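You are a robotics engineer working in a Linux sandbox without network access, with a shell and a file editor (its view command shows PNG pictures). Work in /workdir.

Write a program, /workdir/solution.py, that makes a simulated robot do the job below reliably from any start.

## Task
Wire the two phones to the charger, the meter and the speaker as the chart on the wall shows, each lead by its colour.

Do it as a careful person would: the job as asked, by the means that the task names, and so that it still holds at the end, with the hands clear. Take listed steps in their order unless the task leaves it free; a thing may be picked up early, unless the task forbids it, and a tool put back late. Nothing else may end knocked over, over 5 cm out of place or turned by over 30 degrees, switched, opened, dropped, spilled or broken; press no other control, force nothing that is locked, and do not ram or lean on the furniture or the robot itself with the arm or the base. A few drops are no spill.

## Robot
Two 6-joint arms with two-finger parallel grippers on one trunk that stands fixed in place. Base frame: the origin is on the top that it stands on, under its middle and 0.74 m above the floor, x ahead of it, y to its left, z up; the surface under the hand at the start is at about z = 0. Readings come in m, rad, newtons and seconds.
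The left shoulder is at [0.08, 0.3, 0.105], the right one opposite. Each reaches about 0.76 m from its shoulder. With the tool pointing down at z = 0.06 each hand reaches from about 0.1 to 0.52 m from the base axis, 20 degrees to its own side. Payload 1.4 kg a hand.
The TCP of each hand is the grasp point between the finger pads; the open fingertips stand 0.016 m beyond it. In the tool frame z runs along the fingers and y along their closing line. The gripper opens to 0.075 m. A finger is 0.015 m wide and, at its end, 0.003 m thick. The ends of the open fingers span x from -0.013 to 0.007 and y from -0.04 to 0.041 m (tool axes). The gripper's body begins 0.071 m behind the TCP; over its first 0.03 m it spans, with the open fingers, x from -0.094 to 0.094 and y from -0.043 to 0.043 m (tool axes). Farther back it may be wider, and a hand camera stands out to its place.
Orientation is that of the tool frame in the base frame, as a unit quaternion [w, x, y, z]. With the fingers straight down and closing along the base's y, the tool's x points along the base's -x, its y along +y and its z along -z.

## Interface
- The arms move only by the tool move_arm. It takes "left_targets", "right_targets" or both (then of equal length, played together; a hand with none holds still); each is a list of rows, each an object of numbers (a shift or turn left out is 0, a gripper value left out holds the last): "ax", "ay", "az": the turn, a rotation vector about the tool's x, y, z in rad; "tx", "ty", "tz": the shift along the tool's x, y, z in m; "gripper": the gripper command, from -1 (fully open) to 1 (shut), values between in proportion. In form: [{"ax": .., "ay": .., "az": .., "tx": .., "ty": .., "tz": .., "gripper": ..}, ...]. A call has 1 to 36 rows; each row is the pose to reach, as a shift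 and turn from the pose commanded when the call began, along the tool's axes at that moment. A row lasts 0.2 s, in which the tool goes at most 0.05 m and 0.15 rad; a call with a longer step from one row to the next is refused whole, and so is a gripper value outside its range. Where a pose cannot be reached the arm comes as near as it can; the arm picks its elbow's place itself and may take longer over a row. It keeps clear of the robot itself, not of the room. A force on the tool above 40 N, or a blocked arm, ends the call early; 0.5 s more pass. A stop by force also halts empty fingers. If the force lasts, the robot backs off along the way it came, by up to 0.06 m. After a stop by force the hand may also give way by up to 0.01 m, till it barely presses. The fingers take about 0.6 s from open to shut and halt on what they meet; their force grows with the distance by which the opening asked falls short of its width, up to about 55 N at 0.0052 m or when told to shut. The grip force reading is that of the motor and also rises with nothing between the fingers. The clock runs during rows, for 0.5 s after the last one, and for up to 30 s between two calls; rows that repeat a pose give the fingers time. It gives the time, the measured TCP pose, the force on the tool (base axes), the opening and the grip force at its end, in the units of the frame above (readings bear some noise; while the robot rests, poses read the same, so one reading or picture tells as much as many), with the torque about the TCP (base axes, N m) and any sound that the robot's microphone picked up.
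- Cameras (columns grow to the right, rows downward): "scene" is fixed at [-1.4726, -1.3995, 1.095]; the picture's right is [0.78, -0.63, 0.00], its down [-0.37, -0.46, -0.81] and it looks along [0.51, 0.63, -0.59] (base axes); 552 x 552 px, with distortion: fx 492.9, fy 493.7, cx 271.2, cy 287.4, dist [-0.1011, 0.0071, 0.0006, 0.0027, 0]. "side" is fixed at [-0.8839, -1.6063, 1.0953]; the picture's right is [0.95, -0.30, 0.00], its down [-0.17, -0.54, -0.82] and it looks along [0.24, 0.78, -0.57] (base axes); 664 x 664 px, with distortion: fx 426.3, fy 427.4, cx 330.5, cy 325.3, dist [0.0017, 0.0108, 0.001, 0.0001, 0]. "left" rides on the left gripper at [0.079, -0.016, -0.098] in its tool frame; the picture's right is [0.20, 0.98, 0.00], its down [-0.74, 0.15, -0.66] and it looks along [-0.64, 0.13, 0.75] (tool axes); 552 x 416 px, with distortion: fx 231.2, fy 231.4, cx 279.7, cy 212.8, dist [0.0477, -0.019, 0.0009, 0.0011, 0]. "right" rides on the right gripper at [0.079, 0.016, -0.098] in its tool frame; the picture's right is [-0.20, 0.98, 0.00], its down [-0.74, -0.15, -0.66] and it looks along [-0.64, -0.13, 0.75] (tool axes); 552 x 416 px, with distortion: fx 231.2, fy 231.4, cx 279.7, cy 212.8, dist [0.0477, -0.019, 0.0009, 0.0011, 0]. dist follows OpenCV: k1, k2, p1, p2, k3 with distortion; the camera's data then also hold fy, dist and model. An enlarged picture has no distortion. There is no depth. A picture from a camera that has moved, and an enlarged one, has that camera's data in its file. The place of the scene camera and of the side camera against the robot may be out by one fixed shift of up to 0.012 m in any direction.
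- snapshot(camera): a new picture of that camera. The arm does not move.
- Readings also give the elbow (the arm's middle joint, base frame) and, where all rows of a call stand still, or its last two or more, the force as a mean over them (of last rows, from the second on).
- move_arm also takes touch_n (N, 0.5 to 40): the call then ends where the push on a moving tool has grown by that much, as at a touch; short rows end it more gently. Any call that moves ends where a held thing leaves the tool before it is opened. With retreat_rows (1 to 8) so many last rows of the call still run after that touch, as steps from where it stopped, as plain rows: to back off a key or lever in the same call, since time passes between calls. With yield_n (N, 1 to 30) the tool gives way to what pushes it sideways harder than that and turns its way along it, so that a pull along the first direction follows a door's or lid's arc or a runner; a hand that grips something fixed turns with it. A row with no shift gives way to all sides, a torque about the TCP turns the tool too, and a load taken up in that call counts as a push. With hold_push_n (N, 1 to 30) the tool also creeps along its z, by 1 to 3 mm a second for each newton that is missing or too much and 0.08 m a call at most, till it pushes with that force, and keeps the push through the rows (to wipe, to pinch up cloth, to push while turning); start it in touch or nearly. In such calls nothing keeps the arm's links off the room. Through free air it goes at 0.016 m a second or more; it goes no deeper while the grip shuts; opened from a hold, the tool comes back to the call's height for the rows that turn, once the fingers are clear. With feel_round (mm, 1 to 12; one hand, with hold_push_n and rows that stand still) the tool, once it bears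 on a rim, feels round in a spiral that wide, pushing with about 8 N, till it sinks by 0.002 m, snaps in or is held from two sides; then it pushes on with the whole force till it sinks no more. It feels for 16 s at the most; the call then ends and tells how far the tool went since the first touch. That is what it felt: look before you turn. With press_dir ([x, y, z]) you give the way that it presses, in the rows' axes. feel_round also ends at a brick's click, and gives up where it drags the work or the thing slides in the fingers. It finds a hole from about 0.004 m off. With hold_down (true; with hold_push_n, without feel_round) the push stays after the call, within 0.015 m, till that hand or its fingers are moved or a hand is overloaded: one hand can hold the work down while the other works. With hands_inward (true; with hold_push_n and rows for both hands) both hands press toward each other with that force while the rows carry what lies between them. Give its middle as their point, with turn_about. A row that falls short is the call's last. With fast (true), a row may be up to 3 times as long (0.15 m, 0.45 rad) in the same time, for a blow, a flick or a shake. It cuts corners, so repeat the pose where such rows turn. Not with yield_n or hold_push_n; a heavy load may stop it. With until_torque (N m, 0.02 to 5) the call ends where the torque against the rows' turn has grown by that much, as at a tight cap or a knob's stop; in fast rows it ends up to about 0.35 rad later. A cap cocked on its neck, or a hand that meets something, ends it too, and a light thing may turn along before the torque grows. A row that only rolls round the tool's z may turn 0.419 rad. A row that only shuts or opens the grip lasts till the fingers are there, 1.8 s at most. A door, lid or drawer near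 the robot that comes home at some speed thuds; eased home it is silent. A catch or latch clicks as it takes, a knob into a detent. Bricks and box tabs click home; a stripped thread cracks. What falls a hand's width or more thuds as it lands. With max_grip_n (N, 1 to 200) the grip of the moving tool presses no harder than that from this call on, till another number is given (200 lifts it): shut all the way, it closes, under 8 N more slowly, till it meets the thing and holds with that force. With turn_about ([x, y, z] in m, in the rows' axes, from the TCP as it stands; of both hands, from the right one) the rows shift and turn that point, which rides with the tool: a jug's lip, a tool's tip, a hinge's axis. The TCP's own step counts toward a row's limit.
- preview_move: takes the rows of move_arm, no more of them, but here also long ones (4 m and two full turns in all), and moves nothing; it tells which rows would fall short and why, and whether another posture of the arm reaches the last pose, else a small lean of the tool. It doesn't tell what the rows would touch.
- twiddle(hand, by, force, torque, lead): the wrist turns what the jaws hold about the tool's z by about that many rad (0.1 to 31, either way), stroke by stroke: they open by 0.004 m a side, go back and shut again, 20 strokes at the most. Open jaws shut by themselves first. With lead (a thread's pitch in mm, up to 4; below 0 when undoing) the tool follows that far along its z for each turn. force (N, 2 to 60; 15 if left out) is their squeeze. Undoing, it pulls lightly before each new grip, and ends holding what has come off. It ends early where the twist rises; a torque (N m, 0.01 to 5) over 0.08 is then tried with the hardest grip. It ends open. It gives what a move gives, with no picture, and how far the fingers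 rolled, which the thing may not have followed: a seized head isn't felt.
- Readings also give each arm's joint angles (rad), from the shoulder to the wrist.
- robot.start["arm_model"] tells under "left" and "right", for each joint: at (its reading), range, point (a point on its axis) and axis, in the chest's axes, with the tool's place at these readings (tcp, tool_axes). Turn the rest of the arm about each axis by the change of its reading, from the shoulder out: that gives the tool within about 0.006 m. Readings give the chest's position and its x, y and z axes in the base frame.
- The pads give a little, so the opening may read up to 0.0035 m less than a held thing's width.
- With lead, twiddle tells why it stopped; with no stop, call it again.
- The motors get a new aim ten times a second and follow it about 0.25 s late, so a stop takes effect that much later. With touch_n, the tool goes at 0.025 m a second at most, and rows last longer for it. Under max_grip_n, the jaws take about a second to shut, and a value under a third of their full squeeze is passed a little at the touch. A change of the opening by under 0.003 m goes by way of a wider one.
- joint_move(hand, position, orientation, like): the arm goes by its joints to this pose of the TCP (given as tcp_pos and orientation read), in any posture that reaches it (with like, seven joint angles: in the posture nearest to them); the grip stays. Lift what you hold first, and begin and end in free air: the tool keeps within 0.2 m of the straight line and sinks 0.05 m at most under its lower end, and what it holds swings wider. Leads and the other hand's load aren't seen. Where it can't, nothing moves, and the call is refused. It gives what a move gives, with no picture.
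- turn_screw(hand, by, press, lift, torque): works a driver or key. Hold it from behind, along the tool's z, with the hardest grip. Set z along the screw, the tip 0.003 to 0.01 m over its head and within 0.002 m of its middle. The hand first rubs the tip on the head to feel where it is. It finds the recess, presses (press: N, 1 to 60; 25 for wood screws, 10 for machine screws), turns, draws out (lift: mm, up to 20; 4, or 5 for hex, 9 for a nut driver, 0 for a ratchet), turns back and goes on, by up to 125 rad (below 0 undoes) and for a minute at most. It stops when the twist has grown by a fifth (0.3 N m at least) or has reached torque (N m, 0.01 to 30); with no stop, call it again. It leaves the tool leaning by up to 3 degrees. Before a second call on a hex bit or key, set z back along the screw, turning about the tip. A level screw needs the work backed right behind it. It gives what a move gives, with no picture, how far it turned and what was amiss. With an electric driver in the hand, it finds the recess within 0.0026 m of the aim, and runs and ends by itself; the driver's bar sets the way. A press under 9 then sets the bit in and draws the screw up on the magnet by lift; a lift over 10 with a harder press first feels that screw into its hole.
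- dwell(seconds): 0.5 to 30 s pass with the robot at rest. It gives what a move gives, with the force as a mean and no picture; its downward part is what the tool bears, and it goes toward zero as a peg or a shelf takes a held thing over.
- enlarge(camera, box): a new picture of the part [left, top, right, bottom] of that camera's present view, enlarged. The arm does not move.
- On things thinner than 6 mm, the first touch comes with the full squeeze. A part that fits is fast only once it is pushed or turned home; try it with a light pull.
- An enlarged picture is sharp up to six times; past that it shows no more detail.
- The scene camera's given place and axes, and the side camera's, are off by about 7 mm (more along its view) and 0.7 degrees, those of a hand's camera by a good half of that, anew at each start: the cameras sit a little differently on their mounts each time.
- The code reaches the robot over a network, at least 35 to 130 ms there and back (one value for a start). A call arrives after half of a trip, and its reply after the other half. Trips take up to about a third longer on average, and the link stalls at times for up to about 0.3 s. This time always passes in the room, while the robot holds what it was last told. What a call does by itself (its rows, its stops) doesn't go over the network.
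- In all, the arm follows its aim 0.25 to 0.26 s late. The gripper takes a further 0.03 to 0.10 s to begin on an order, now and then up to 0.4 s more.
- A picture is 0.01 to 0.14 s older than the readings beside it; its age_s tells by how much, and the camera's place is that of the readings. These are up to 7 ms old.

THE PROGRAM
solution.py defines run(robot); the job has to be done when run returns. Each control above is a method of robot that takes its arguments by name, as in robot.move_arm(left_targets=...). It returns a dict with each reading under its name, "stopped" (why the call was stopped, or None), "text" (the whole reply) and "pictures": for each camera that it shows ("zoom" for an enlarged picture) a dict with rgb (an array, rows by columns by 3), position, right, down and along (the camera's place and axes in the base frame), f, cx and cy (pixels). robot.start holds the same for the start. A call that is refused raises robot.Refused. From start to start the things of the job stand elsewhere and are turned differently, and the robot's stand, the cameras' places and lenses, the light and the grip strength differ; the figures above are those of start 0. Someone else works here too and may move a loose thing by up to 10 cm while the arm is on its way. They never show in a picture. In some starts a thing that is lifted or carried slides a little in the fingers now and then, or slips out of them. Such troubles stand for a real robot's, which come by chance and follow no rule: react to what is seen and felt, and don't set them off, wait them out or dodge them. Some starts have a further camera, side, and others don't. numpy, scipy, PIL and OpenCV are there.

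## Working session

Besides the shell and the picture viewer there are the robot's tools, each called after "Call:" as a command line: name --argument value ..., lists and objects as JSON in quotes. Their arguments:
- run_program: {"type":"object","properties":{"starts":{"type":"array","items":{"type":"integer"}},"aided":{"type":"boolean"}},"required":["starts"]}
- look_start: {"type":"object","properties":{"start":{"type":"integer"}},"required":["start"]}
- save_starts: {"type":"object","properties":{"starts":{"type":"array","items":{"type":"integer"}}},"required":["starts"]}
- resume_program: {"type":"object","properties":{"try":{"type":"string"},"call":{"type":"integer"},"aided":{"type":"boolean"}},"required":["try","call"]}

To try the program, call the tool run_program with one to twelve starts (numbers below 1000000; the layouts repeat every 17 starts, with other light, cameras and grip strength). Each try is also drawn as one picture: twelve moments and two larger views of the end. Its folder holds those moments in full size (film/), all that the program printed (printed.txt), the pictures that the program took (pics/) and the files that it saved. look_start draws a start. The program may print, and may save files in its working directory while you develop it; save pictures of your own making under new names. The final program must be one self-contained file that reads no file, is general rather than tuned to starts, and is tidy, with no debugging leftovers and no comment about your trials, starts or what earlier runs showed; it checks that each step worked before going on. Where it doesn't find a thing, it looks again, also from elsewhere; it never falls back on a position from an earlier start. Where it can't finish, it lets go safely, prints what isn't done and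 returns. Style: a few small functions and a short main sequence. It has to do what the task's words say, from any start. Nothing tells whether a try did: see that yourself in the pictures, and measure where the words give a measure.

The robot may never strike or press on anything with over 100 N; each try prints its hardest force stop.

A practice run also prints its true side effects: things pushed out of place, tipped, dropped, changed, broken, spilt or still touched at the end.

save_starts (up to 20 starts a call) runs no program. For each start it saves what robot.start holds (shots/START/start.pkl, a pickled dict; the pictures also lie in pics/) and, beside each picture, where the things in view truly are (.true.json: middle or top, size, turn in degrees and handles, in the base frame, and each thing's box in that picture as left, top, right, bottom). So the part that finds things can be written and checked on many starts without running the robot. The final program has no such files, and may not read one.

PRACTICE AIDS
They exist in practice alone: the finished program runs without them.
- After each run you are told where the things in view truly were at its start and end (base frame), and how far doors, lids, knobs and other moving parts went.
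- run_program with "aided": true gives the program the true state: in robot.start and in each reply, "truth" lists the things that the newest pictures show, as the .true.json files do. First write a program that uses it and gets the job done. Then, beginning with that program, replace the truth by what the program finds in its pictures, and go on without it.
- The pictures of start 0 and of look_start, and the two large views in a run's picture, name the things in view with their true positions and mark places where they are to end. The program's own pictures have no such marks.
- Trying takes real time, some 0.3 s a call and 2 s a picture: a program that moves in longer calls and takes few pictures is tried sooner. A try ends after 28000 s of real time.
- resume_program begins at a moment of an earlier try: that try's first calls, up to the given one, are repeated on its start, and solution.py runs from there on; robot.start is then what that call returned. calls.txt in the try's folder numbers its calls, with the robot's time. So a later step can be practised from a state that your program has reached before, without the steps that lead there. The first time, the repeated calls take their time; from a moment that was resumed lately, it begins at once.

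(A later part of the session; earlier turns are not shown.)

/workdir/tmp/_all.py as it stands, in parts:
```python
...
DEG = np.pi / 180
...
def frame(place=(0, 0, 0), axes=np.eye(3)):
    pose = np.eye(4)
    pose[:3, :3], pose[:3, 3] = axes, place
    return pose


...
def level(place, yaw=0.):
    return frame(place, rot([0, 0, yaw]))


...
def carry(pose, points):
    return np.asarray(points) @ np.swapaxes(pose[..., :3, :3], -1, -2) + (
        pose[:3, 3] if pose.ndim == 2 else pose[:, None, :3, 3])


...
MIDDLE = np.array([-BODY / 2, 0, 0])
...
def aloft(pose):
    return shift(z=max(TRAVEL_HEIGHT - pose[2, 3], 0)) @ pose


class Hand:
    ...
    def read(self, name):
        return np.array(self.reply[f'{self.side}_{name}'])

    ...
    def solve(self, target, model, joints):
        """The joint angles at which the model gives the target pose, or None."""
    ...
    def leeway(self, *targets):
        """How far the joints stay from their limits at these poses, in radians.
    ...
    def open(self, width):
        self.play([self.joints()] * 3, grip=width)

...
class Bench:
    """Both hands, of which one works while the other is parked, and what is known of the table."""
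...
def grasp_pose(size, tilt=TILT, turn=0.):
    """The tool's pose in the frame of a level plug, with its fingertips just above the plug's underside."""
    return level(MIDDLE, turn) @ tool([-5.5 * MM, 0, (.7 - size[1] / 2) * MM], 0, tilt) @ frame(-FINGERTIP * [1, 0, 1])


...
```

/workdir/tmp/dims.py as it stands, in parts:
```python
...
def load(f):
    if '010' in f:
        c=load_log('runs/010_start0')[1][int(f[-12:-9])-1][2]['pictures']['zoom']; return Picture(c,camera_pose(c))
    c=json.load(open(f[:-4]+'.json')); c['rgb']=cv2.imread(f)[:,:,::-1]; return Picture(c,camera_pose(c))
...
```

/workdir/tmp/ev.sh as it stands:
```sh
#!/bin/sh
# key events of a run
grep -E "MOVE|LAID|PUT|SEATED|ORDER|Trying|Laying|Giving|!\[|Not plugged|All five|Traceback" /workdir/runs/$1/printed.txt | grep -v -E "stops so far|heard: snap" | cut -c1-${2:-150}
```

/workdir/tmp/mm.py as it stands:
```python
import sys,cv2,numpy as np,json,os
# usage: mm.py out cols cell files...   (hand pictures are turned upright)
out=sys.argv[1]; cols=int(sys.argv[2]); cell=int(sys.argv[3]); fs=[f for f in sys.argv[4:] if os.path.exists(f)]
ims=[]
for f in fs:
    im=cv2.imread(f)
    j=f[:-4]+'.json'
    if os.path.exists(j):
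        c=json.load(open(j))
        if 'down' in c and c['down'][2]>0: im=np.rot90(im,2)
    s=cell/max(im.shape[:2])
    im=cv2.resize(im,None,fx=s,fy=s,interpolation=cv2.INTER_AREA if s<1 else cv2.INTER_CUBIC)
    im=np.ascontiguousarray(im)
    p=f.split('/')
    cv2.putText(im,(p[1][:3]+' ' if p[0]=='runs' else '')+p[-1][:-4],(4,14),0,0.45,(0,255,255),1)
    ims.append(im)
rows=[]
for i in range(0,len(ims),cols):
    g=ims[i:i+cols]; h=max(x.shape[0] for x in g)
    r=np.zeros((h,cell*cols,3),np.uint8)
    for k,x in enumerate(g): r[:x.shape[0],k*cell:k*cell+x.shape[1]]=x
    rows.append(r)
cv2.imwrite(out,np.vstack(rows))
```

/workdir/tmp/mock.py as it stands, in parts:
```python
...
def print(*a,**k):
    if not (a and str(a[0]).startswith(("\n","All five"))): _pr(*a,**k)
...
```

Call:
run_program --starts '[93,35,37,48]'

```text
start 93: the program ran to its end; ended at 879 s after 606 calls; force stops 0; side effects: none; picture: runs/028_start93/film.png
truly, at the start (base frame, m): black lead middle [0.283, 0.241, 0.002]; black plug middle [0.388, 0.266, 0.005], turned -91.0 degrees; black plug middle [0.387, 0.212, 0.005], turned -91.0 degrees; orange lead middle [0.271, 0.151, 0.002]; orange plug middle [0.376, 0.166, 0.005], turned -97.0 degrees; orange plug middle [0.369, 0.112, 0.004], turned -97.0 degrees; red lead middle [0.291, -0.025, 0.003]; purple lead middle [0.286, -0.079, 0.003]; purple plug middle [0.389, -0.099, 0.005], turned -108.0 degrees; purple plug middle [0.369, -0.138, 0.004], turned -112.0 degrees; blue lead middle [0.325, -0.278, 0.002]; blue plug middle [0.421, -0.237, 0.004], turned -82.0 degrees; blue plug middle [0.43, -0.291, 0.005], turned -82.0 degrees; test speaker middle [0.499, 0.225, 0.066], turned -90.0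 degrees; guide disc middle [0.46, -0.385, 0.009], turned -90.0 degrees; purple swivel cap middle [0.308, -0.378, 0.007], turned -90.0 degrees
truly, at the end (base frame, m): black lead middle [0.352, 0.178, 0.02]; black plug middle [0.454, 0.205, 0.046], turned -90.0 degrees; black plug middle [0.454, 0.148, 0.037], turned -90.0 degrees; orange lead middle [0.353, -0.063, 0.024]; orange plug middle [0.452, -0.032, 0.046], turned -90.0 degrees; orange plug middle [0.45, -0.096, 0.046], turned -90.0 degrees; red lead middle [0.383, 0.156, 0.031]; red plug middle [0.451, 0.245, 0.046], turned -90.0 degrees; purple lead middle [0.352, -0.174, 0.021]; purple plug middle [0.451, -0.136, 0.046], turned -90.0 degrees; purple plug middle [0.45, -0.214, 0.038], turned -90.0 degrees; blue lead middle [0.353, 0.064, 0.02]; blue plug middle [0.452, 0.01, 0.046], turned -90.0 degrees; orange swivel cap middle [0.26, -0.426, 0.007], turned -90.0 degrees; blue swivel cap middle [0.26, -0.378, 0.007], turned -90.0 degrees; green swivel cap middle [0.308, -0.426, 0.007], turned -90.0 degrees
                                                                                                                                                                                                                                                                                                                                                                                                                                                                                                                                                                                                                                                                                                                                                                                                                                                                                                                                                                                                                                                                                                                                                                                                                                                                                                                                                         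                                                                                                                                                                                                                                                                                                                                                                                                                                                                                                                                                                                                                                                                                                                                                                                                                                                                                                                                                                                                                                                                                                                                                                                                                                         .

start 35: the program ran to its end; ended at 720 s after 502 calls; force stops 0; side effects: none; picture: runs/028_start35/film.png
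truly, at the start (base frame, m): black lead middle [0.18, 0.291, 0.002]; black plug middle [0.288, 0.297, 0.005], turned -101.0 degrees; orange lead middle [0.27, 0.152, 0.004]; orange plug middle [0.357, 0.213, 0.005], turned -70.0 degrees; orange plug middle [0.374, 0.162, 0.004], turned -70.0 degrees; red lead middle [0.252, 0.093, 0.002]; red plug middle [0.358, 0.1, 0.006], turned -101.0 degrees; purple lead middle [0.254, -0.025, 0.002]; purple plug middle [0.339, -0.087, 0.004], turned -111.0 degrees; blue lead middle [0.254, -0.23, 0.002]; blue plug middle [0.342, -0.172, 0.004], turned -72.0 degrees; blue plug middle [0.36, -0.223, 0.005], turned -72.0 degrees; test speaker middle [0.499, 0.275, 0.066], turned -90.0 degrees; guide disc middle [0.46, -0.335, 0.009], turned -90.0 degrees; lock knob middle [0.365, -0.38, 0.009], turned -90.0 degrees; red swivel cap middle [0.308, -0.28, 0.007], turned -90.0 degrees
truly, at the end (base frame, m): black lead middle [0.181, 0.29, 0.002]; black plug middle [0.289, 0.294, 0.005], turned -101.0 degrees; orange lead middle [0.353, -0.012, 0.024]; orange plug middle [0.451, 0.018, 0.046], turned -90.0 degrees; orange plug middle [0.45, -0.046, 0.046], turned -90.0 degrees; red lead middle [0.362, 0.199, 0.023]; red plug middle [0.45, 0.295, 0.046], turned -90.0 degrees; purple lead middle [0.352, -0.122, 0.022]; purple plug middle [0.451, -0.086, 0.046], turned -90.0 degrees; purple plug middle [0.45, -0.163, 0.038], turned -90.0 degrees; blue lead middle [0.353, 0.113, 0.022]; blue plug middle [0.452, 0.06, 0.046], turned -90.0 degrees; orange swivel cap middle [0.26, -0.376, 0.007], turned -90.0 degrees; green swivel cap middle [0.308, -0.376, 0.007], turned -90.0 degrees; blue swivel cap middle [0.26, -0.328, 0.007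], turned -90.0 degrees; purple swivel cap middle [0.308, -0.328, 0.007], turned -90.0 degrees
                                                                                                                                                                                                                                                                                                                                                                                                                                                                                                                                                                                                                                                                                                                                                                                                                                                                                                                                                                                                                                                                                                                                                                                                                                                                                                                                                                                                                                                                                                                                                                                                                                                                                                                                                                                                                                                                                                                                                                                                                                                                                                                                                                                                                                                                                                                                                                                                 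                                                                                                                                                                                                 .

start 37: the program ran to its end; ended at 882 s after 588 calls; force stops 0; side effects: none; picture: runs/028_start37/film.png
truly, at the start (base frame, m): black lead middle [0.277, 0.187, 0.002]; black plug middle [0.368, 0.224, 0.005], turned -67.0 degrees; black plug middle [0.389, 0.174, 0.005], turned -67.0 degrees; orange lead middle [0.217, 0.134, 0.002]; orange plug middle [0.322, 0.138, 0.005], turned -103.0 degrees; red lead middle [0.293, 0.033, 0.002]; red plug middle [0.393, 0.067, 0.006], turned -86.0 degrees; purple lead middle [0.289, -0.091, 0.002]; purple plug middle [0.392, -0.07, 0.005], turned -93.0 degrees; purple plug middle [0.388, -0.124, 0.004], turned -93.0 degrees; blue lead middle [0.216, -0.229, 0.002]; blue plug middle [0.32, -0.212, 0.005], turned -66.0 degrees; test speaker middle [0.499, 0.225, 0.066], turned -90.0 degrees; red swivel cap middle [0.308, -0.33, 0.007], turned -90.0 degrees; guide disc middle [0.46, -0.385, 0.009], turned -90.0 degrees; purple swivel cap middle [0.308, -0.378, 0.007], turned -90.0 degrees
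truly, at the end (base frame, m): black lead middle [0.358, 0.203, 0.021]; black plug middle [0.454, 0.205, 0.046], turned -90.0 degrees; black plug middle [0.453, 0.146, 0.038], turned -90.0 degrees; orange lead middle [0.353, -0.063, 0.025]; orange plug middle [0.451, -0.032, 0.046], turned -90.0 degrees; orange plug middle [0.45, -0.096, 0.046], turned -90.0 degrees; red lead middle [0.384, 0.16, 0.032]; red plug middle [0.451, 0.245, 0.046], turned -90.0 degrees; purple lead middle [0.352, -0.172, 0.022]; purple plug middle [0.451, -0.136, 0.046], turned -90.0 degrees; purple plug middle [0.45, -0.213, 0.038], turned -90.0 degrees; blue lead middle [0.353, 0.063, 0.021]; blue plug middle [0.45, 0.119, 0.038], turned -90.0 degrees; blue plug middle [0.451, 0.01, 0.046], turned -90.0 degrees; orange swivel cap middle [0.26, -0.426, 0.007], turned -90.0 degrees; green swivel cap middle [0.308, -0.426, 0.007], turned -90.0 degrees
                                                                                                                                                                                                                                                                                                                                                                                                                                                                                                                                                                                                                                                                                                                                                                                                                                                                                                                                                                                                                                                                                                                                                                                                                                                                                                                                                                                                                                                                                                              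                                                                                                                                                                                                                                                                                                                                                                                                                                                                                                                                                                                                                                                                                                                                                                                                                                                                                                                                                                                                                                                                                    .

start 48: the program ran to its end; ended at 842 s after 550 calls; force stops 0; side effects: none; picture: runs/028_start48/film.png
truly, at the start (base frame, m): black lead middle [0.283, 0.219, 0.002]; black plug middle [0.371, 0.282, 0.005], turned -69.0 degrees; black plug middle [0.391, 0.232, 0.005], turned -69.0 degrees; orange lead middle [0.273, 0.18, 0.002]; orange plug middle [0.372, 0.143, 0.005], turned -125.0 degrees; orange plug middle [0.339, 0.099, 0.004], turned -126.0 degrees; red lead middle [0.296, 0.094, 0.002]; red plug middle [0.402, 0.084, 0.006], turned -111.0 degrees; red plug middle [0.383, 0.033, 0.006], turned -110.0 degrees; purple lead middle [0.29, -0.1, 0.002]; purple plug middle [0.392, -0.072, 0.005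], turned -89.0 degrees; purple plug middle [0.391, -0.126, 0.004], turned -89.0 degrees; blue lead middle [0.222, -0.168, 0.002]; blue plug middle [0.326, -0.162, 0.004], turned -102.0 degrees; blue plug middle [0.316, -0.215, 0.005], turned -102.0 degrees; test speaker middle [0.499, 0.225, 0.066], turned -90.0 degrees
truly, at the end (base frame, m): black lead middle [0.352, 0.181, 0.022]; black plug middle [0.454, 0.204, 0.046], turned -90.0 degrees; black plug middle [0.454, 0.147, 0.038], turned -90.0 degrees; orange lead middle [0.353, -0.064, 0.024]; orange plug middle [0.452, -0.032, 0.046], turned -90.0 degrees; orange plug middle [0.45, -0.096, 0.046], turned -90.0 degrees; red lead middle [0.375, 0.163, 0.04]; red plug middle [0.452, 0.244, 0.046], turned -90.0 degrees; red plug middle [0.451, 0.052, 0.046], turned -92.0 degrees; purple lead middle [0.352, -0.172, 0.022]; purple plug middle [0.452, -0.136, 0.046], turned -90.0 degrees; purple plug middle [0.45, -0.213, 0.038], turned -90.0 degrees; blue lead middle [0.353, 0.064, 0.022]; blue plug middle [0.45, 0.12, 0.038], turned -90.0 degrees; orange swivel cap middle [0.26, -0.426, 0.007], turned -90.0 degrees; green swivel cap middle [0.308, -0.426, 0.007], turned -90.0 degrees
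                                                                                                                                                                                                                                                                                                                                                                                                                                                                                                                                                                                                                                                                                                                                                                                                                                                                                                                                                                                                                                                                                                                                                                                                                                                                                                                                                                                                                                                                                                                                                                                                                                                                                                                                                                                                                                                                                                                                                                                                                                                                                                                                                                                                                                                                                                                                                                                                                                                                                                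                                                                                                  .
```

```bash
cd /workdir; sh tmp/ev.sh 028_start35 190
```

```text
[38] ORDER black {'black': ['orange'], 'blue': ['orange', 'red'], 'orange': ['purple'], 'purple': ['blue'], 'red': ['black', 'orange']}
[43] MOVE orange meter IN (13, 8) [-77.0 66.1 3.7 | -1.7 0.5 19.3] False left 22 0 cost 0.91 [-100.  310.] 60.4
[50] LAID -1 [-120.  390.]
[54] PUT [-120.  310.    4.] 0 0.0
[65] ORDER black {'black': [], 'blue': ['red'], 'orange': ['purple'], 'purple': ['blue'], 'red': ['black']}
[77] ORDER red {'blue': ['red'], 'orange': ['purple'], 'purple': ['blue'], 'red': []}
[82] MOVE red speaker 5 V (11, 11) [-93.2 -1.5 4.7 | 0.0 -0.2 -10.7] False left 22 0 cost 0.94 [  0. 195.] 132.5
[89] LAID 1 [-120.  110.]
[93] PUT [-110.  190.    4.] 0 0.012
[101] MOVE red speaker 5 V (11, 11) [-94.1 188.5 5.0 | 0.2 0.4 -13.3] True left 40 0 cost 0.03 None 172.9
[127] SEATED speaker 5 V
[132] MOVE red charger 5 V (11, 11) [-103.6 96.4 4.4 | 0.7 0.1 -38.4] True left 40 0 cost 0.03 None 207.2
[156] SEATED charger 5 V
[165] ORDER blue {'blue': [], 'orange': ['purple'], 'purple': ['blue']}
[169] MOVE blue white phone USB (13, 8) [-109.3 -268.2 3.9 | -0.1 1.4 18.3] False right 22 0 cost 1.07 [0.   2.57] 251.8
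[176] LAID 1 [-120.  -70.]
[180] PUT [-130.    0.    4.] 0 0.019
[189] MOVE blue charger 1 (16, 9) [-117.6 -39.9 3.9 | -0.2 -0.0 -12.1] True left 40 0 cost -0.00 None 303.1
[213] SEATED charger 1
[218] MOVE blue white phone USB (13, 8) [-67.5 32.5 4.1 | -1.6 0.9 19.6] True left 40 0 cost 0.03 None 337.5
Trying again: another lead lies across one blue plug
[225] MOVE blue white phone USB (4, 4) [-130.8 10.4 2.0 | 0.0 0.0 20.0] False left 5 0 cost 2.33 None 347.8
[231] PUT [-140.   10.    4.] 40 0.054
[238] MOVE blue white phone USB (13, 8) [-134.4 39.9 2.5 | -5.2 3.7 58.2] True left 40 0 cost 0.10 None 367.5
[262] SEATED white phone USB
[271] ORDER purple {'orange': ['purple'], 'purple': []}
[275] MOVE purple pink phone USB (13, 8) [-111.4 -191.2 2.8 | -0.3 0.6 -20.6] False right 22 0 cost 1.01 [   0. -263.] 418.2
[282] LAID -1 [ -90. -200.]
[286] PUT [-120. -280.    4.] 0 0.0
[294] MOVE purple meter OUT (16, 9) [-97.1 -218.5 4.9 | -1.0 1.7 11.3] True right 40 0 cost -0.00 None 461.2
[318] SEATED meter OUT
[323] MOVE purple pink phone USB (13, 8) [-88.6 -294.4 3.1 | 1.3 0.1 -35.3] True right 40 0 cost 0.03 None 495.2
[347] SEATED pink phone USB
[356] ORDER orange {'orange': []}
[360] MOVE orange charger 2 (16, 9) [-114.3 396.6 4.7 | -0.9 0.6 24.5] False left 22 0 cost 1.13 [  0. -82.] 541.3
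[367] LAID 1 [-120. -140.]
[371] PUT [-120.  -80.    4.] 0 0.028
[379] MOVE orange charger 2 (16, 9) [-104.5 -78.1 3.7 | 0.2 0.4 -11.1] True left 40 0 cost -0.00 None 581.0
[403] SEATED charger 2
[408] MOVE orange meter IN (13, 8) [-85.9 -162.6 3.6 | 0.9 0.8 -28.9] True left 40 0 cost 0.03 None 614.3
[432] SEATED meter IN
[456] ORDER black {'black': []}
[482] ORDER black {'black': []}
Not plugged in: speaker AUX, white phone jack
```

```bash
cd /workdir && awk '/^\[65\] ORDER/,/^\[77\] ORDER/' runs/028_start35/printed.txt | cut -c1-200; cat tmp/ev.sh; R=runs/028_start35; python3 tmp/mm.py tmp/m.jpg 2 690 $R/d067_over.jpg $R/d068_examine.jpg $R/d069_examine.jpg $R/d070_over.jpg; ls $R | head -40
```

```text
[65] ORDER black {'black': [], 'blue': ['red'], 'orange': ['purple'], 'purple': ['blue'], 'red': ['black']}
[68]   shelf 0 0.94 221 [-1.5 0.4 0.3 | 0.1 0.0 -0.2]
[69]   examine black (10, 10) 0 0 [-176.4 142.7 5.1 | 0.9 1.7 -11.4] 0.95
[70]   examine black (10, 10) 0 0 [-165.7 195.1 5.1 | 2.1 -0.2 -11.1] 0.94
[70]   side black [-176.4 142.7 5.1 | 0.9 1.7 -11.4] 327 0
[70]   side black [-165.7 195.1 5.1 | 2.1 -0.2 -11.1] 45 245
[70]   side black [-218.2 150.7 2.0 | 0.0 0.0 -10.0] 331 0
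[70]   side black [-219.8 203.6 2.0 | 0.0 0.0 -20.0] 42 249
No loose black plug is in sight and within reach.
[72]   shelf 0 0.86 271 [0.4 -1.3 -0.0 | 0.1 -0.1 -0.1]
[74]   shelf 0 0.92 451 [0.7 1.0 1.4 | -0.2 -0.0 0.0]
[77]   shelf 0 0.91 270 [0.0 0.6 1.0 | -0.1 -0.2 0.4]
[77] survey blue [[-124, -272], [-108, -322]]
[77] survey orange [[-124, 392], [-114, 308], [-114, 306]]
[77] survey purple [[-102, -136], [-124, -184], [-106, -138], [-124, -188]]
[77] survey red [[-106, 2], [-114, -52], [-104, 0], [-118, -54]]
[77] ORDER red {'blue': ['red'], 'orange': ['purple'], 'purple': ['blue'], 'red': []}
#!/bin/sh
# key events of a run
grep -E "MOVE|LAID|PUT|SEATED|ORDER|Trying|Laying|Giving|!\[|Not plugged|All five|Traceback" /workdir/runs/$1/printed.txt | grep -v -E "stops so far|heard: snap" | cut -c1-${2:-150}
calls.txt
d031_chart.jpg
d033_over.jpg
d035_over.jpg
d038_over.jpg
d041_over.jpg
d042_examine.jpg
d043_examine.jpg
d045_examine.jpg
d049_shut.jpg
d060_over.jpg
d062_over.jpg
d065_over.jpg
d068_over.jpg
d069_examine.jpg
d070_examine.jpg
d072_over.jpg
d074_over.jpg
d077_over.jpg
d080_over.jpg
d081_examine.jpg
d082_examine.jpg
d084_examine.jpg
d088_shut.jpg
d099_over.jpg
d100_examine.jpg
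d101_examine.jpg
d103_examine.jpg
d107_shut.jpg
d110_held.jpg
d131_over.jpg
d132_examine.jpg
d134_examine.jpg
d138_shut.jpg
d141_held.jpg
d160_over.jpg
d162_over.jpg
d165_over.jpg
d167_over.jpg
d168_examine.jpg
```

View /workdir/tmp/m.jpg

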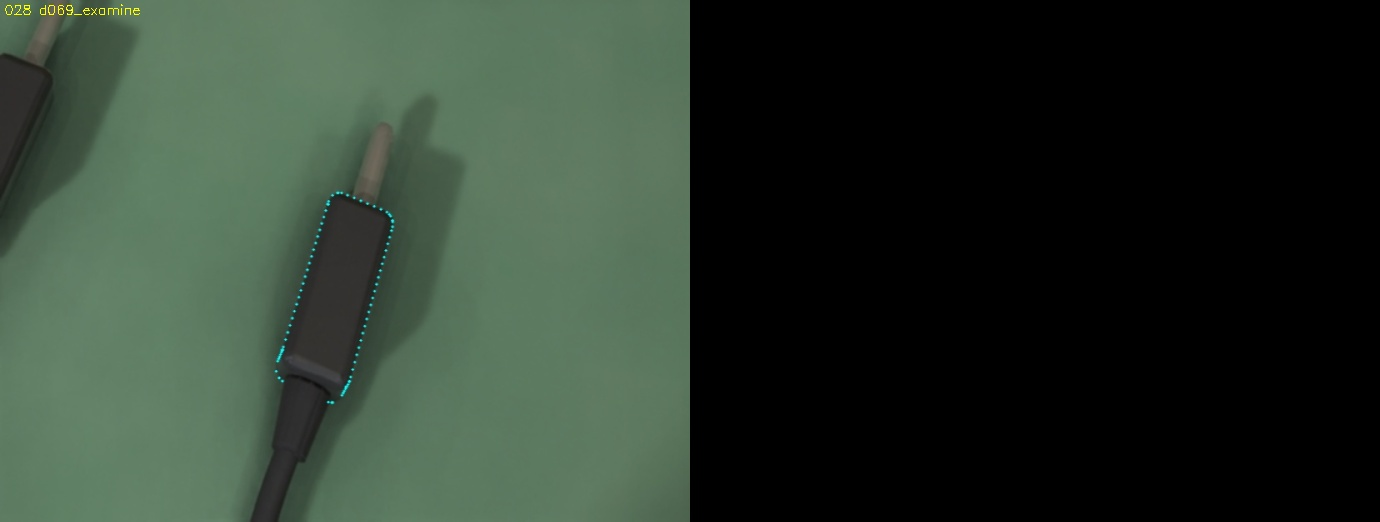

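```bash
cd /workdir && cat tmp/lib.py && cat > tmp/reach.py <<'E'
exec(open('/workdir/tmp/lib.py').read())
class R: pass
r=R(); r.start=pickle.load(open('shots/1/start.pkl','rb')); r.Refused=KeyError
B=Bench(r)
for h in B.hands: h.errors[18:20]=(.464,.1)
print(B.hands[1].limits.round(2), B.hands[1].points.round(3))
def why(h,t):
    gripper = carry(t, [[0, 0, 0], [0, 0, -.13], h.eye[:3, 3]]) + h.errors[18:]
    shoulder = np.clip(gripper, [*h.points[0, :2], 0], [*h.points[0, :2], .18])
    j=h.solve(t,h.true_pose,h.zero)
    return 'sh%.3f'%norm(gripper - shoulder, axis=1).min(), None if j is None else np.minimum(j-h.limits[:,0],h.limits[:,1]-j).round(2)
for p in ([-.1764,.1427,.005],[-.1657,.1951,.005]):
    pose=level(p,-11*DEG)
    for h in B.hands:
        for turn in (0,np.pi):
            for tilt in (40,22,5,-10,-25):
                g=pose@grasp_pose((10,10),tilt*DEG,turn)
                print(p,h.side,round(turn),tilt,'%.2f %.2f'%(h.leeway(g),h.leeway(aloft(g))),*why(h,g),'|',*why(h,aloft(g)))
E
python3 tmp/reach.py
```

```text
import sys,os; os.chdir('/workdir')
FILES=[f for f in ('a_geom.py','b_vision.py','c_things.py','d_hand.py','e_find.py','f_handle.py','g_job.py') if os.path.exists('dev/'+f)]
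src='def run(r):pass\n'+''.join(open('dev/'+f).read() for f in FILES)+'\nREPLAY=()\n'+open('dev/hook.py').read()
open('tmp/_all.py','w').write(src)
exec(compile(src,'tmp/_all.py','exec'))
class Fake:
    def __init__(s,start): s.start=start
def montage(ims,cols,cell=460,out='tmp/a.png'):
    ims=[cv2.resize(i,(cell,int(cell*i.shape[0]/i.shape[1])),interpolation=cv2.INTER_AREA) for i in ims]
    h=max(i.shape[0] for i in ims); r=np.zeros((h*-(-len(ims)//cols),cell*cols,3),np.uint8)
    for k,i in enumerate(ims): r[k//cols*h:k//cols*h+i.shape[0],k%cols*cell:k%cols*cell+cell]=i
    cv2.imwrite(out,r)
def load_fits(run):
    start,log=pickle.load(open(run+'/log.pkl','rb')); fits=pickle.load(open(run+'/fits.pkl','rb'))
    def pic(f):
        shot=dict(log[f['n']-1][2]['pictures']['zoom']); shot['rgb']=cv2.imdecode(shot['rgb'],1)
        p=Picture(shot,f['pose'].copy(),f['gains']); p.free=np.unpackbits(f['free'])[:p.free.size].reshape(p.free.shape).astype(np.float32); return p
    return fits,pic
def load_shown(run,*names):
    start,log=pickle.load(open('runs/'+run+'/log.pkl','rb')); out=[]
    for f in pickle.load(open('runs/'+run+'/shown.pkl','rb')):
        if f['name'] in names:
            shot=dict(log[f['n']-1][2]['pictures']['zoom']); shot['rgb']=cv2.imdecode(shot['rgb'],1)
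            p=Picture(shot,f['pose'].copy(),f['gains']); p.free=np.unpackbits(f['free'])[:p.free.size].reshape(p.free.shape).astype(np.float32); p.n=f['n']; p.info=f; p.run=run; out.append(p)
    return out
[[-2.58  3.02]
 [-1.54  2.06]
 [ 0.5   3.05]
 [-1.54  1.54]
 [ 0.03  3.11]
 [-2.06  2.06]] [[0.06 0.3  0.06]
 [0.08 0.3  0.1 ]
 [0.19 0.3  0.34]
 [0.45 0.3  0.35]
 [0.48 0.3  0.28]
 [0.44 0.3  0.24]]
[-0.1764, 0.1427, 0.005] right 0 40 -1.00 -1.00 sh0.576 None | sh0.577 None
[-0.1764, 0.1427, 0.005] right 0 22 -1.00 -1.00 sh0.579 None | sh0.580 None
[-0.1764, 0.1427, 0.005] right 0 5 -1.00 -1.00 sh0.584 None | sh0.586 None
[-0.1764, 0.1427, 0.005] right 0 -10 -1.00 -1.00 sh0.587 None | sh0.587 None
[-0.1764, 0.1427, 0.005] right 0 -25 -1.00 -1.00 sh0.587 None | sh0.587 None
[-0.1764, 0.1427, 0.005] right 3 40 -1.00 -1.00 sh0.588 None | sh0.588 None
[-0.1764, 0.1427, 0.005] right 3 22 -1.00 -1.00 sh0.587 None | sh0.587 None
[-0.1764, 0.1427, 0.005] right 3 5 -1.00 -1.00 sh0.586 None | sh0.586 None
[-0.1764, 0.1427, 0.005] right 3 -10 -1.00 -1.00 sh0.582 None | sh0.583 None
[-0.1764, 0.1427, 0.005] right 3 -25 -1.00 -1.00 sh0.574 None | sh0.575 None
[-0.1764, 0.1427, 0.005] left 0 40 -1.00 -1.00 sh0.093 [2.73 0.84 0.24 1.22 1.48 1.99] | sh0.093 [2.73 0.78 0.53 0.86 1.48 1.99]
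[-0.1764, 0.1427, 0.005] left 0 22 -1.00 -1.00 sh0.111 [2.76 1.21 0.52 0.99 1.51 2.  ] | sh0.111 [2.76 1.13 0.79 0.64 1.51 2.  ]
[-0.1764, 0.1427, 0.005] left 0 5 0.74 0.41 sh0.138 [2.78 1.53 0.79 0.74 1.53 2.01] | sh0.138 [2.78 1.44 1.03 0.41 1.53 2.01]
[-0.1764, 0.1427, 0.005] left 0 -10 0.51 0.20 sh0.168 [2.78 1.79 1.02 0.51 1.53 2.02] | sh0.170 [2.78 1.7  1.24 0.2  1.53 2.02]
[-0.1764, 0.1427, 0.005] left 0 -25 0.28 -0.02 sh0.202 [2.79 1.54 1.25 0.28 1.52 2.03] | sh0.205 [ 2.79  1.65  1.12 -0.02  1.52  2.03]
[-0.1764, 0.1427, 0.005] left 3 40 -1.11 -1.11 sh0.232 [ 2.79  1.63  1.19 -0.02  1.51 -1.11] | sh0.232 [ 2.79  1.73  1.17 -0.3   1.51 -1.11]
[-0.1764, 0.1427, 0.005] left 3 22 -1.13 -1.13 sh0.227 [ 2.78  1.65  0.9   0.27  1.52 -1.13] | sh0.227 [ 2.78  1.56  1.13 -0.04  1.52 -1.13]
[-0.1764, 0.1427, 0.005] left 3 5 -1.15 -1.15 sh0.222 [ 2.76  1.34  0.63  0.54  1.53 -1.15] | sh0.222 [ 2.76  1.26  0.88  0.2   1.53 -1.15]
[-0.1764, 0.1427, 0.005] left 3 -10 -1.17 -1.17 sh0.195 [ 2.74  1.06  0.38  0.77  1.52 -1.17] | sh0.200 [ 2.74  0.98  0.67  0.4   1.52 -1.17]
[-0.1764, 0.1427, 0.005] left 3 -25 -1.19 -1.19 sh0.159 [ 2.71  0.76  0.14  0.97  1.48 -1.19] | sh0.163 [ 2.71  0.69  0.45  0.58  1.48 -1.19]
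[-0.1657, 0.1951, 0.005] right 0 40 -1.00 -1.00 sh0.630 None | sh0.630 None
[-0.1657, 0.1951, 0.005] right 0 22 -1.00 -1.00 sh0.632 None | sh0.633 None
[-0.1657, 0.1951, 0.005] right 0 5 -1.00 -1.00 sh0.637 None | sh0.639 None
[-0.1657, 0.1951, 0.005] right 0 -10 -1.00 -1.00 sh0.639 None | sh0.639 None
[-0.1657, 0.1951, 0.005] right 0 -25 -1.00 -1.00 sh0.640 None | sh0.640 None
[-0.1657, 0.1951, 0.005] right 3 40 -1.00 -1.00 sh0.641 None | sh0.641 None
[-0.1657, 0.1951, 0.005] right 3 22 -1.00 -1.00 sh0.640 None | sh0.640 None
[-0.1657, 0.1951, 0.005] right 3 5 -1.00 -1.00 sh0.639 None | sh0.639 None
[-0.1657, 0.1951, 0.005] right 3 -10 -1.00 -1.00 sh0.634 None | sh0.634 None
[-0.1657, 0.1951, 0.005] right 3 -25 -1.00 -1.00 sh0.626 None | sh0.627 None
[-0.1657, 0.1951, 0.005] left 0 40 -1.00 -1.00 sh0.092 [2.49 0.89 0.25 1.22 1.35 1.84] | sh0.092 [2.49 0.81 0.54 0.86 1.35 1.84]
[-0.1657, 0.1951, 0.005] left 0 22 -1.00 -1.00 sh0.111 [2.57 1.23 0.53 0.99 1.46 1.87] | sh0.111 [2.57 1.15 0.8  0.64 1.46 1.87]
[-0.1657, 0.1951, 0.005] left 0 5 0.74 0.41 sh0.138 [2.61 1.54 0.8  0.74 1.52 1.9 ] | sh0.138 [2.61 1.45 1.04 0.41 1.52 1.9 ]
[-0.1657, 0.1951, 0.005] left 0 -10 0.51 0.20 sh0.168 [2.64 1.79 1.03 0.51 1.51 1.93] | sh0.170 [2.64 1.71 1.25 0.2  1.51 1.93]
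[-0.1657, 0.1951, 0.005] left 0 -25 0.28 -0.02 sh0.202 [2.66 1.53 1.26 0.28 1.49 1.95] | sh0.205 [ 2.66  1.64  1.1  -0.02  1.49  1.95]
[-0.1657, 0.1951, 0.005] left 3 40 -0.98 -0.98 sh0.236 [ 2.64  1.63  1.21 -0.02  1.45 -0.98] | sh0.236 [ 2.64  1.72  1.16 -0.3   1.45 -0.98]
[-0.1657, 0.1951, 0.005] left 3 22 -0.93 -0.93 sh0.231 [ 2.61  1.66  0.92  0.28  1.48 -0.93] | sh0.231 [ 2.61  1.57  1.14 -0.04  1.48 -0.93]
[-0.1657, 0.1951, 0.005] left 3 5 -0.87 -0.87 sh0.226 [ 2.57  1.36  0.64  0.55  1.52 -0.87] | sh0.226 [ 2.57  1.27  0.9   0.21  1.52 -0.87]
[-0.1657, 0.1951, 0.005] left 3 -10 -0.81 -0.81 sh0.199 [ 2.5   1.09  0.4   0.78  1.49 -0.81] | sh0.204 [ 2.5   1.01  0.68  0.41  1.49 -0.81]
[-0.1657, 0.1951, 0.005] left 3 -25 -0.74 -0.74 sh0.165 [ 2.4   0.83  0.16  0.99  1.38 -0.74] | sh0.168 [ 2.4   0.73  0.47  0.59  1.38 -0.74]
```

```bash
cd /workdir && cat > tmp/reach.py <<'E'
exec(open('/workdir/tmp/lib.py').read())
class R: pass
r=R(); r.start=pickle.load(open('shots/1/start.pkl','rb')); r.Refused=KeyError
B=Bench(r)
for h in B.hands: h.errors[18:20]=(0,0)
xs=np.arange(.18,.42,.02); ys=np.arange(.5,-.051,-.05)
for yaw in (0,-45,90,180):
    print('yaw',yaw,'   x:',' '.join('%5.2f'%x for x in xs))
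    for y in ys:
        row=[]
        for x in xs:
            pose=level([x,y,.005],yaw*DEG)@frame(-MIDDLE); s=''
            for c,tilt in zip('abcde',(40,22,5,-10,-22)):
                ok=[turn for turn in (0,np.pi) if any(h.leeway(g:=pose@grasp_pose((10,10),tilt*DEG,turn),aloft(g))>.05 for h in B.hands)]
                s+=c if 0 in ok else c.upper() if ok else '.'
            row.append(s)
        print('   y %5.2f '%y,' '.join(row))
E
time python3 tmp/reach.py
```

```text
yaw 0    x:  0.18  0.20  0.22  0.24  0.26  0.28  0.30  0.32  0.34  0.36  0.38  0.40
   y  0.50  .bcde abcde abcde abcde abcd. abcd. abcd. abcd. abcd. abc.. abc.. abc..
   y  0.45  .bcde abcde abcde abcde abcd. abcd. abcd. abcd. abcd. abc.. abc.. abc..
   y  0.40  ...D. ....e ...de ...de ..cd. .bcd. abcd. abcd. abcd. abcd. abc.. abc..
   y  0.35  ..... ..... ....e ....e ...de ..cd. .bcd. abcd. abcd. abcd. abcd. abc..
   y  0.30  ..... ..... ....e ....e ...de ..cd. ..cd. .bcd. abcd. abcd. abcd. abc..
   y  0.25  ..... ..... ....e ...de ..cde ..cd. .bcd. abcd. abcd. abcd. abcd. abc..
   y  0.20  ...de ...de ..cde .bcde abcd. abcd. abcd. abcd. abcd. abcd. abc.. abc..
   y  0.15  .bcde abcde abcde abcde abcd. abcd. abcd. abcd. abcd. abc.. abc.. abc..
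   y  0.10  .bcde abcde abcde abcde abcd. abcd. abcd. abcd. abcd. abc.. abc.. abc..
   y  0.05  ..cde .bcde abcde abcd. abcd. abcd. abcd. abc.. abc.. abc.. abc.. abc..
   y  0.00  ..cde ..cde .bcd. abcd. abcd. abc.. abc.. abc.. abc.. abc.. abc.. ab...
   y -0.05  .Bcde .bcde abcde abcd. abcd. abcd. abcd. abc.. abc.. abc.. abc.. abc..
yaw -45    x:  0.18  0.20  0.22  0.24  0.26  0.28  0.30  0.32  0.34  0.36  0.38  0.40
   y  0.50  Abcde Abcde Abcde Abcde abcde abcde abcde abcde abcde abcde abcde abcdE
   y  0.45  Abcde .bcde abcde abcde abcde abcde abcde abcde abcde abcde abcde abcdE
   y  0.40  .bcde abcde abcde abcde abcde abcde abcde abcde abcde abcde abcdE abcdE
   y  0.35  ..C.. a.CDE abcde abcde abcde abcde abcde abcde abcde abcdE abcdE abcdE
   y  0.30  ..... ..... ...D. ...de ..cde abcde abcde abcde abcd. abcd. abcd. abcd.
   y  0.25  ..... ..... ....e ...de ...de ..cde abcd. abcd. abcd. abcd. abcd. abcd.
   y  0.20  A...e A...e A..de ...de ..cd. .bcd. abcd. abcd. abcd. abcd. abcd. abc..
   y  0.15  AB.de AB.de ABcde ABcde Abcde abcde abcd. abcd. abcd. abc.. abc.. abc..
   y  0.10  Abcde Abcde Abcde abcde abcde abcde abcde abc.e abc.. abc.. abc.. abc..
   y  0.05  abcde abcde abcde abcde abcde abcde abcde abcde abcde abc.. abc.. abc..
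   y  0.00  abcde abcde abcde abcde abcde abcde abcde abcde abcde abcde abcdE ab.D.
   y -0.05  ABcde abcde abcde abcde abcde abcde abcde abcde abcde abcde abcde abcdE
yaw 90    x:  0.18  0.20  0.22  0.24  0.26  0.28  0.30  0.32  0.34  0.36  0.38  0.40
   y  0.50  abcd. abcd. abcd. abcd. abcd. abcdE abcdE abcdE abcdE abcdE abcdE abcDE
   y  0.45  abcde abcde abcde abcde abcde abcde abcde abcde abcde abcdE abcdE abcdE
   y  0.40  ..cde abcde abcde abcde abcde abcde abcde abcde abcde abcde abcde abcde
   y  0.35  ..Cde abcde abcde abcde abcde abcde abcde abcde abcde abcde abcde abcde
   y  0.30  a.... .bcde .bcde .bcde .bcde .bcde abcde abcde abcde abcde abcde abcde
   y  0.25  a.c.. aBcde aBcde abcde abcde abcde abcde Abcde Abcde Abcde Abcde Abcde
   y  0.20  ab.d. ab.de abcde aBcde aBcde aBcde aBcde aBcde aBcde abcde abcde Abcde
   y  0.15  ab.De abCDe abCde abCde abCde abCde abCde abcde aBcde aBcde aBcde aBcde
   y  0.10  abcD. abcD. abcD. abcD. abCD. abCDe abCDe abCDe abCde abCde abCde aBCde
   y  0.05  abcD. abcD. abcD. abcD. abcD. abcD. abcD. abc.. abC.. abC.. abC.. abC.e
   y  0.00  abcd. abcd. abc.. abc.. abc.. abc.. abc.. abc.. abc.. abc.. abc.. ab...
   y -0.05  abcd. abcd. abcd. abcd. abcd. abcd. abcd. abc.. abc.. abc.. abc.. abc.E
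yaw 180    x:  0.18  0.20  0.22  0.24  0.26  0.28  0.30  0.32  0.34  0.36  0.38  0.40
   y  0.50  .BCde ABCde ABCde ABCDe ABCD. ABCD. ABCD. ABCD. ABCD. ABC.. ABC.. ABC..
   y  0.45  .BCde ABCde ABCDe ABCDE ABCD. ABCD. ABCD. ABCD. ABCD. ABC.. ABC.. ABC..
   y  0.40  ...d. ....e ...DE ...DE ..CD. .BCD. ABCD. ABCD. ABCD. ABCD. ABC.. ABC..
   y  0.35  ..... ..... ....E ....E ...DE ..CD. .BCD. ABCD. ABCD. ABCD. ABCD. ABC..
   y  0.30  ..... ..... ....E ....E ...DE ..CD. ..CD. .BCD. ABCD. ABCD. ABCD. ABC..
   y  0.25  ..... ..... ....E ...DE ..CDE ..CD. .BCD. ABCD. ABCD. ABCD. ABCD. ABC..
   y  0.20  ...DE ...DE ..CDE .BCDE ABCD. ABCD. ABCD. ABCD. ABCD. ABCD. ABC.. ABC..
   y  0.15  .BCDE ABCDE ABCDE ABCDE ABCD. ABCD. ABCD. ABCD. ABCD. ABC.. ABC.. ABC..
   y  0.10  .BcDE ABCDE ABCDE ABCDE ABCD. ABCD. ABCD. ABCD. ABCD. ABC.. ABC.. ABC..
   y  0.05  ..cDE .BcDE ABCDE ABCD. ABCD. ABCD. ABCD. ABC.. ABC.. ABC.. ABC.. ABC..
   y  0.00  ..cDE ..cDE .BcD. ABCD. ABCD. ABC.. ABC.. ABC.. ABC.. ABC.. ABC.. AB...
   y -0.05  .bcDE .BcDE ABcDE ABcD. ABCD. ABCD. ABCD. ABC.. ABC.. ABC.. ABC.. ABC..
real	6m14.810s
user	5m52.511s
sys	0m0.235s
```

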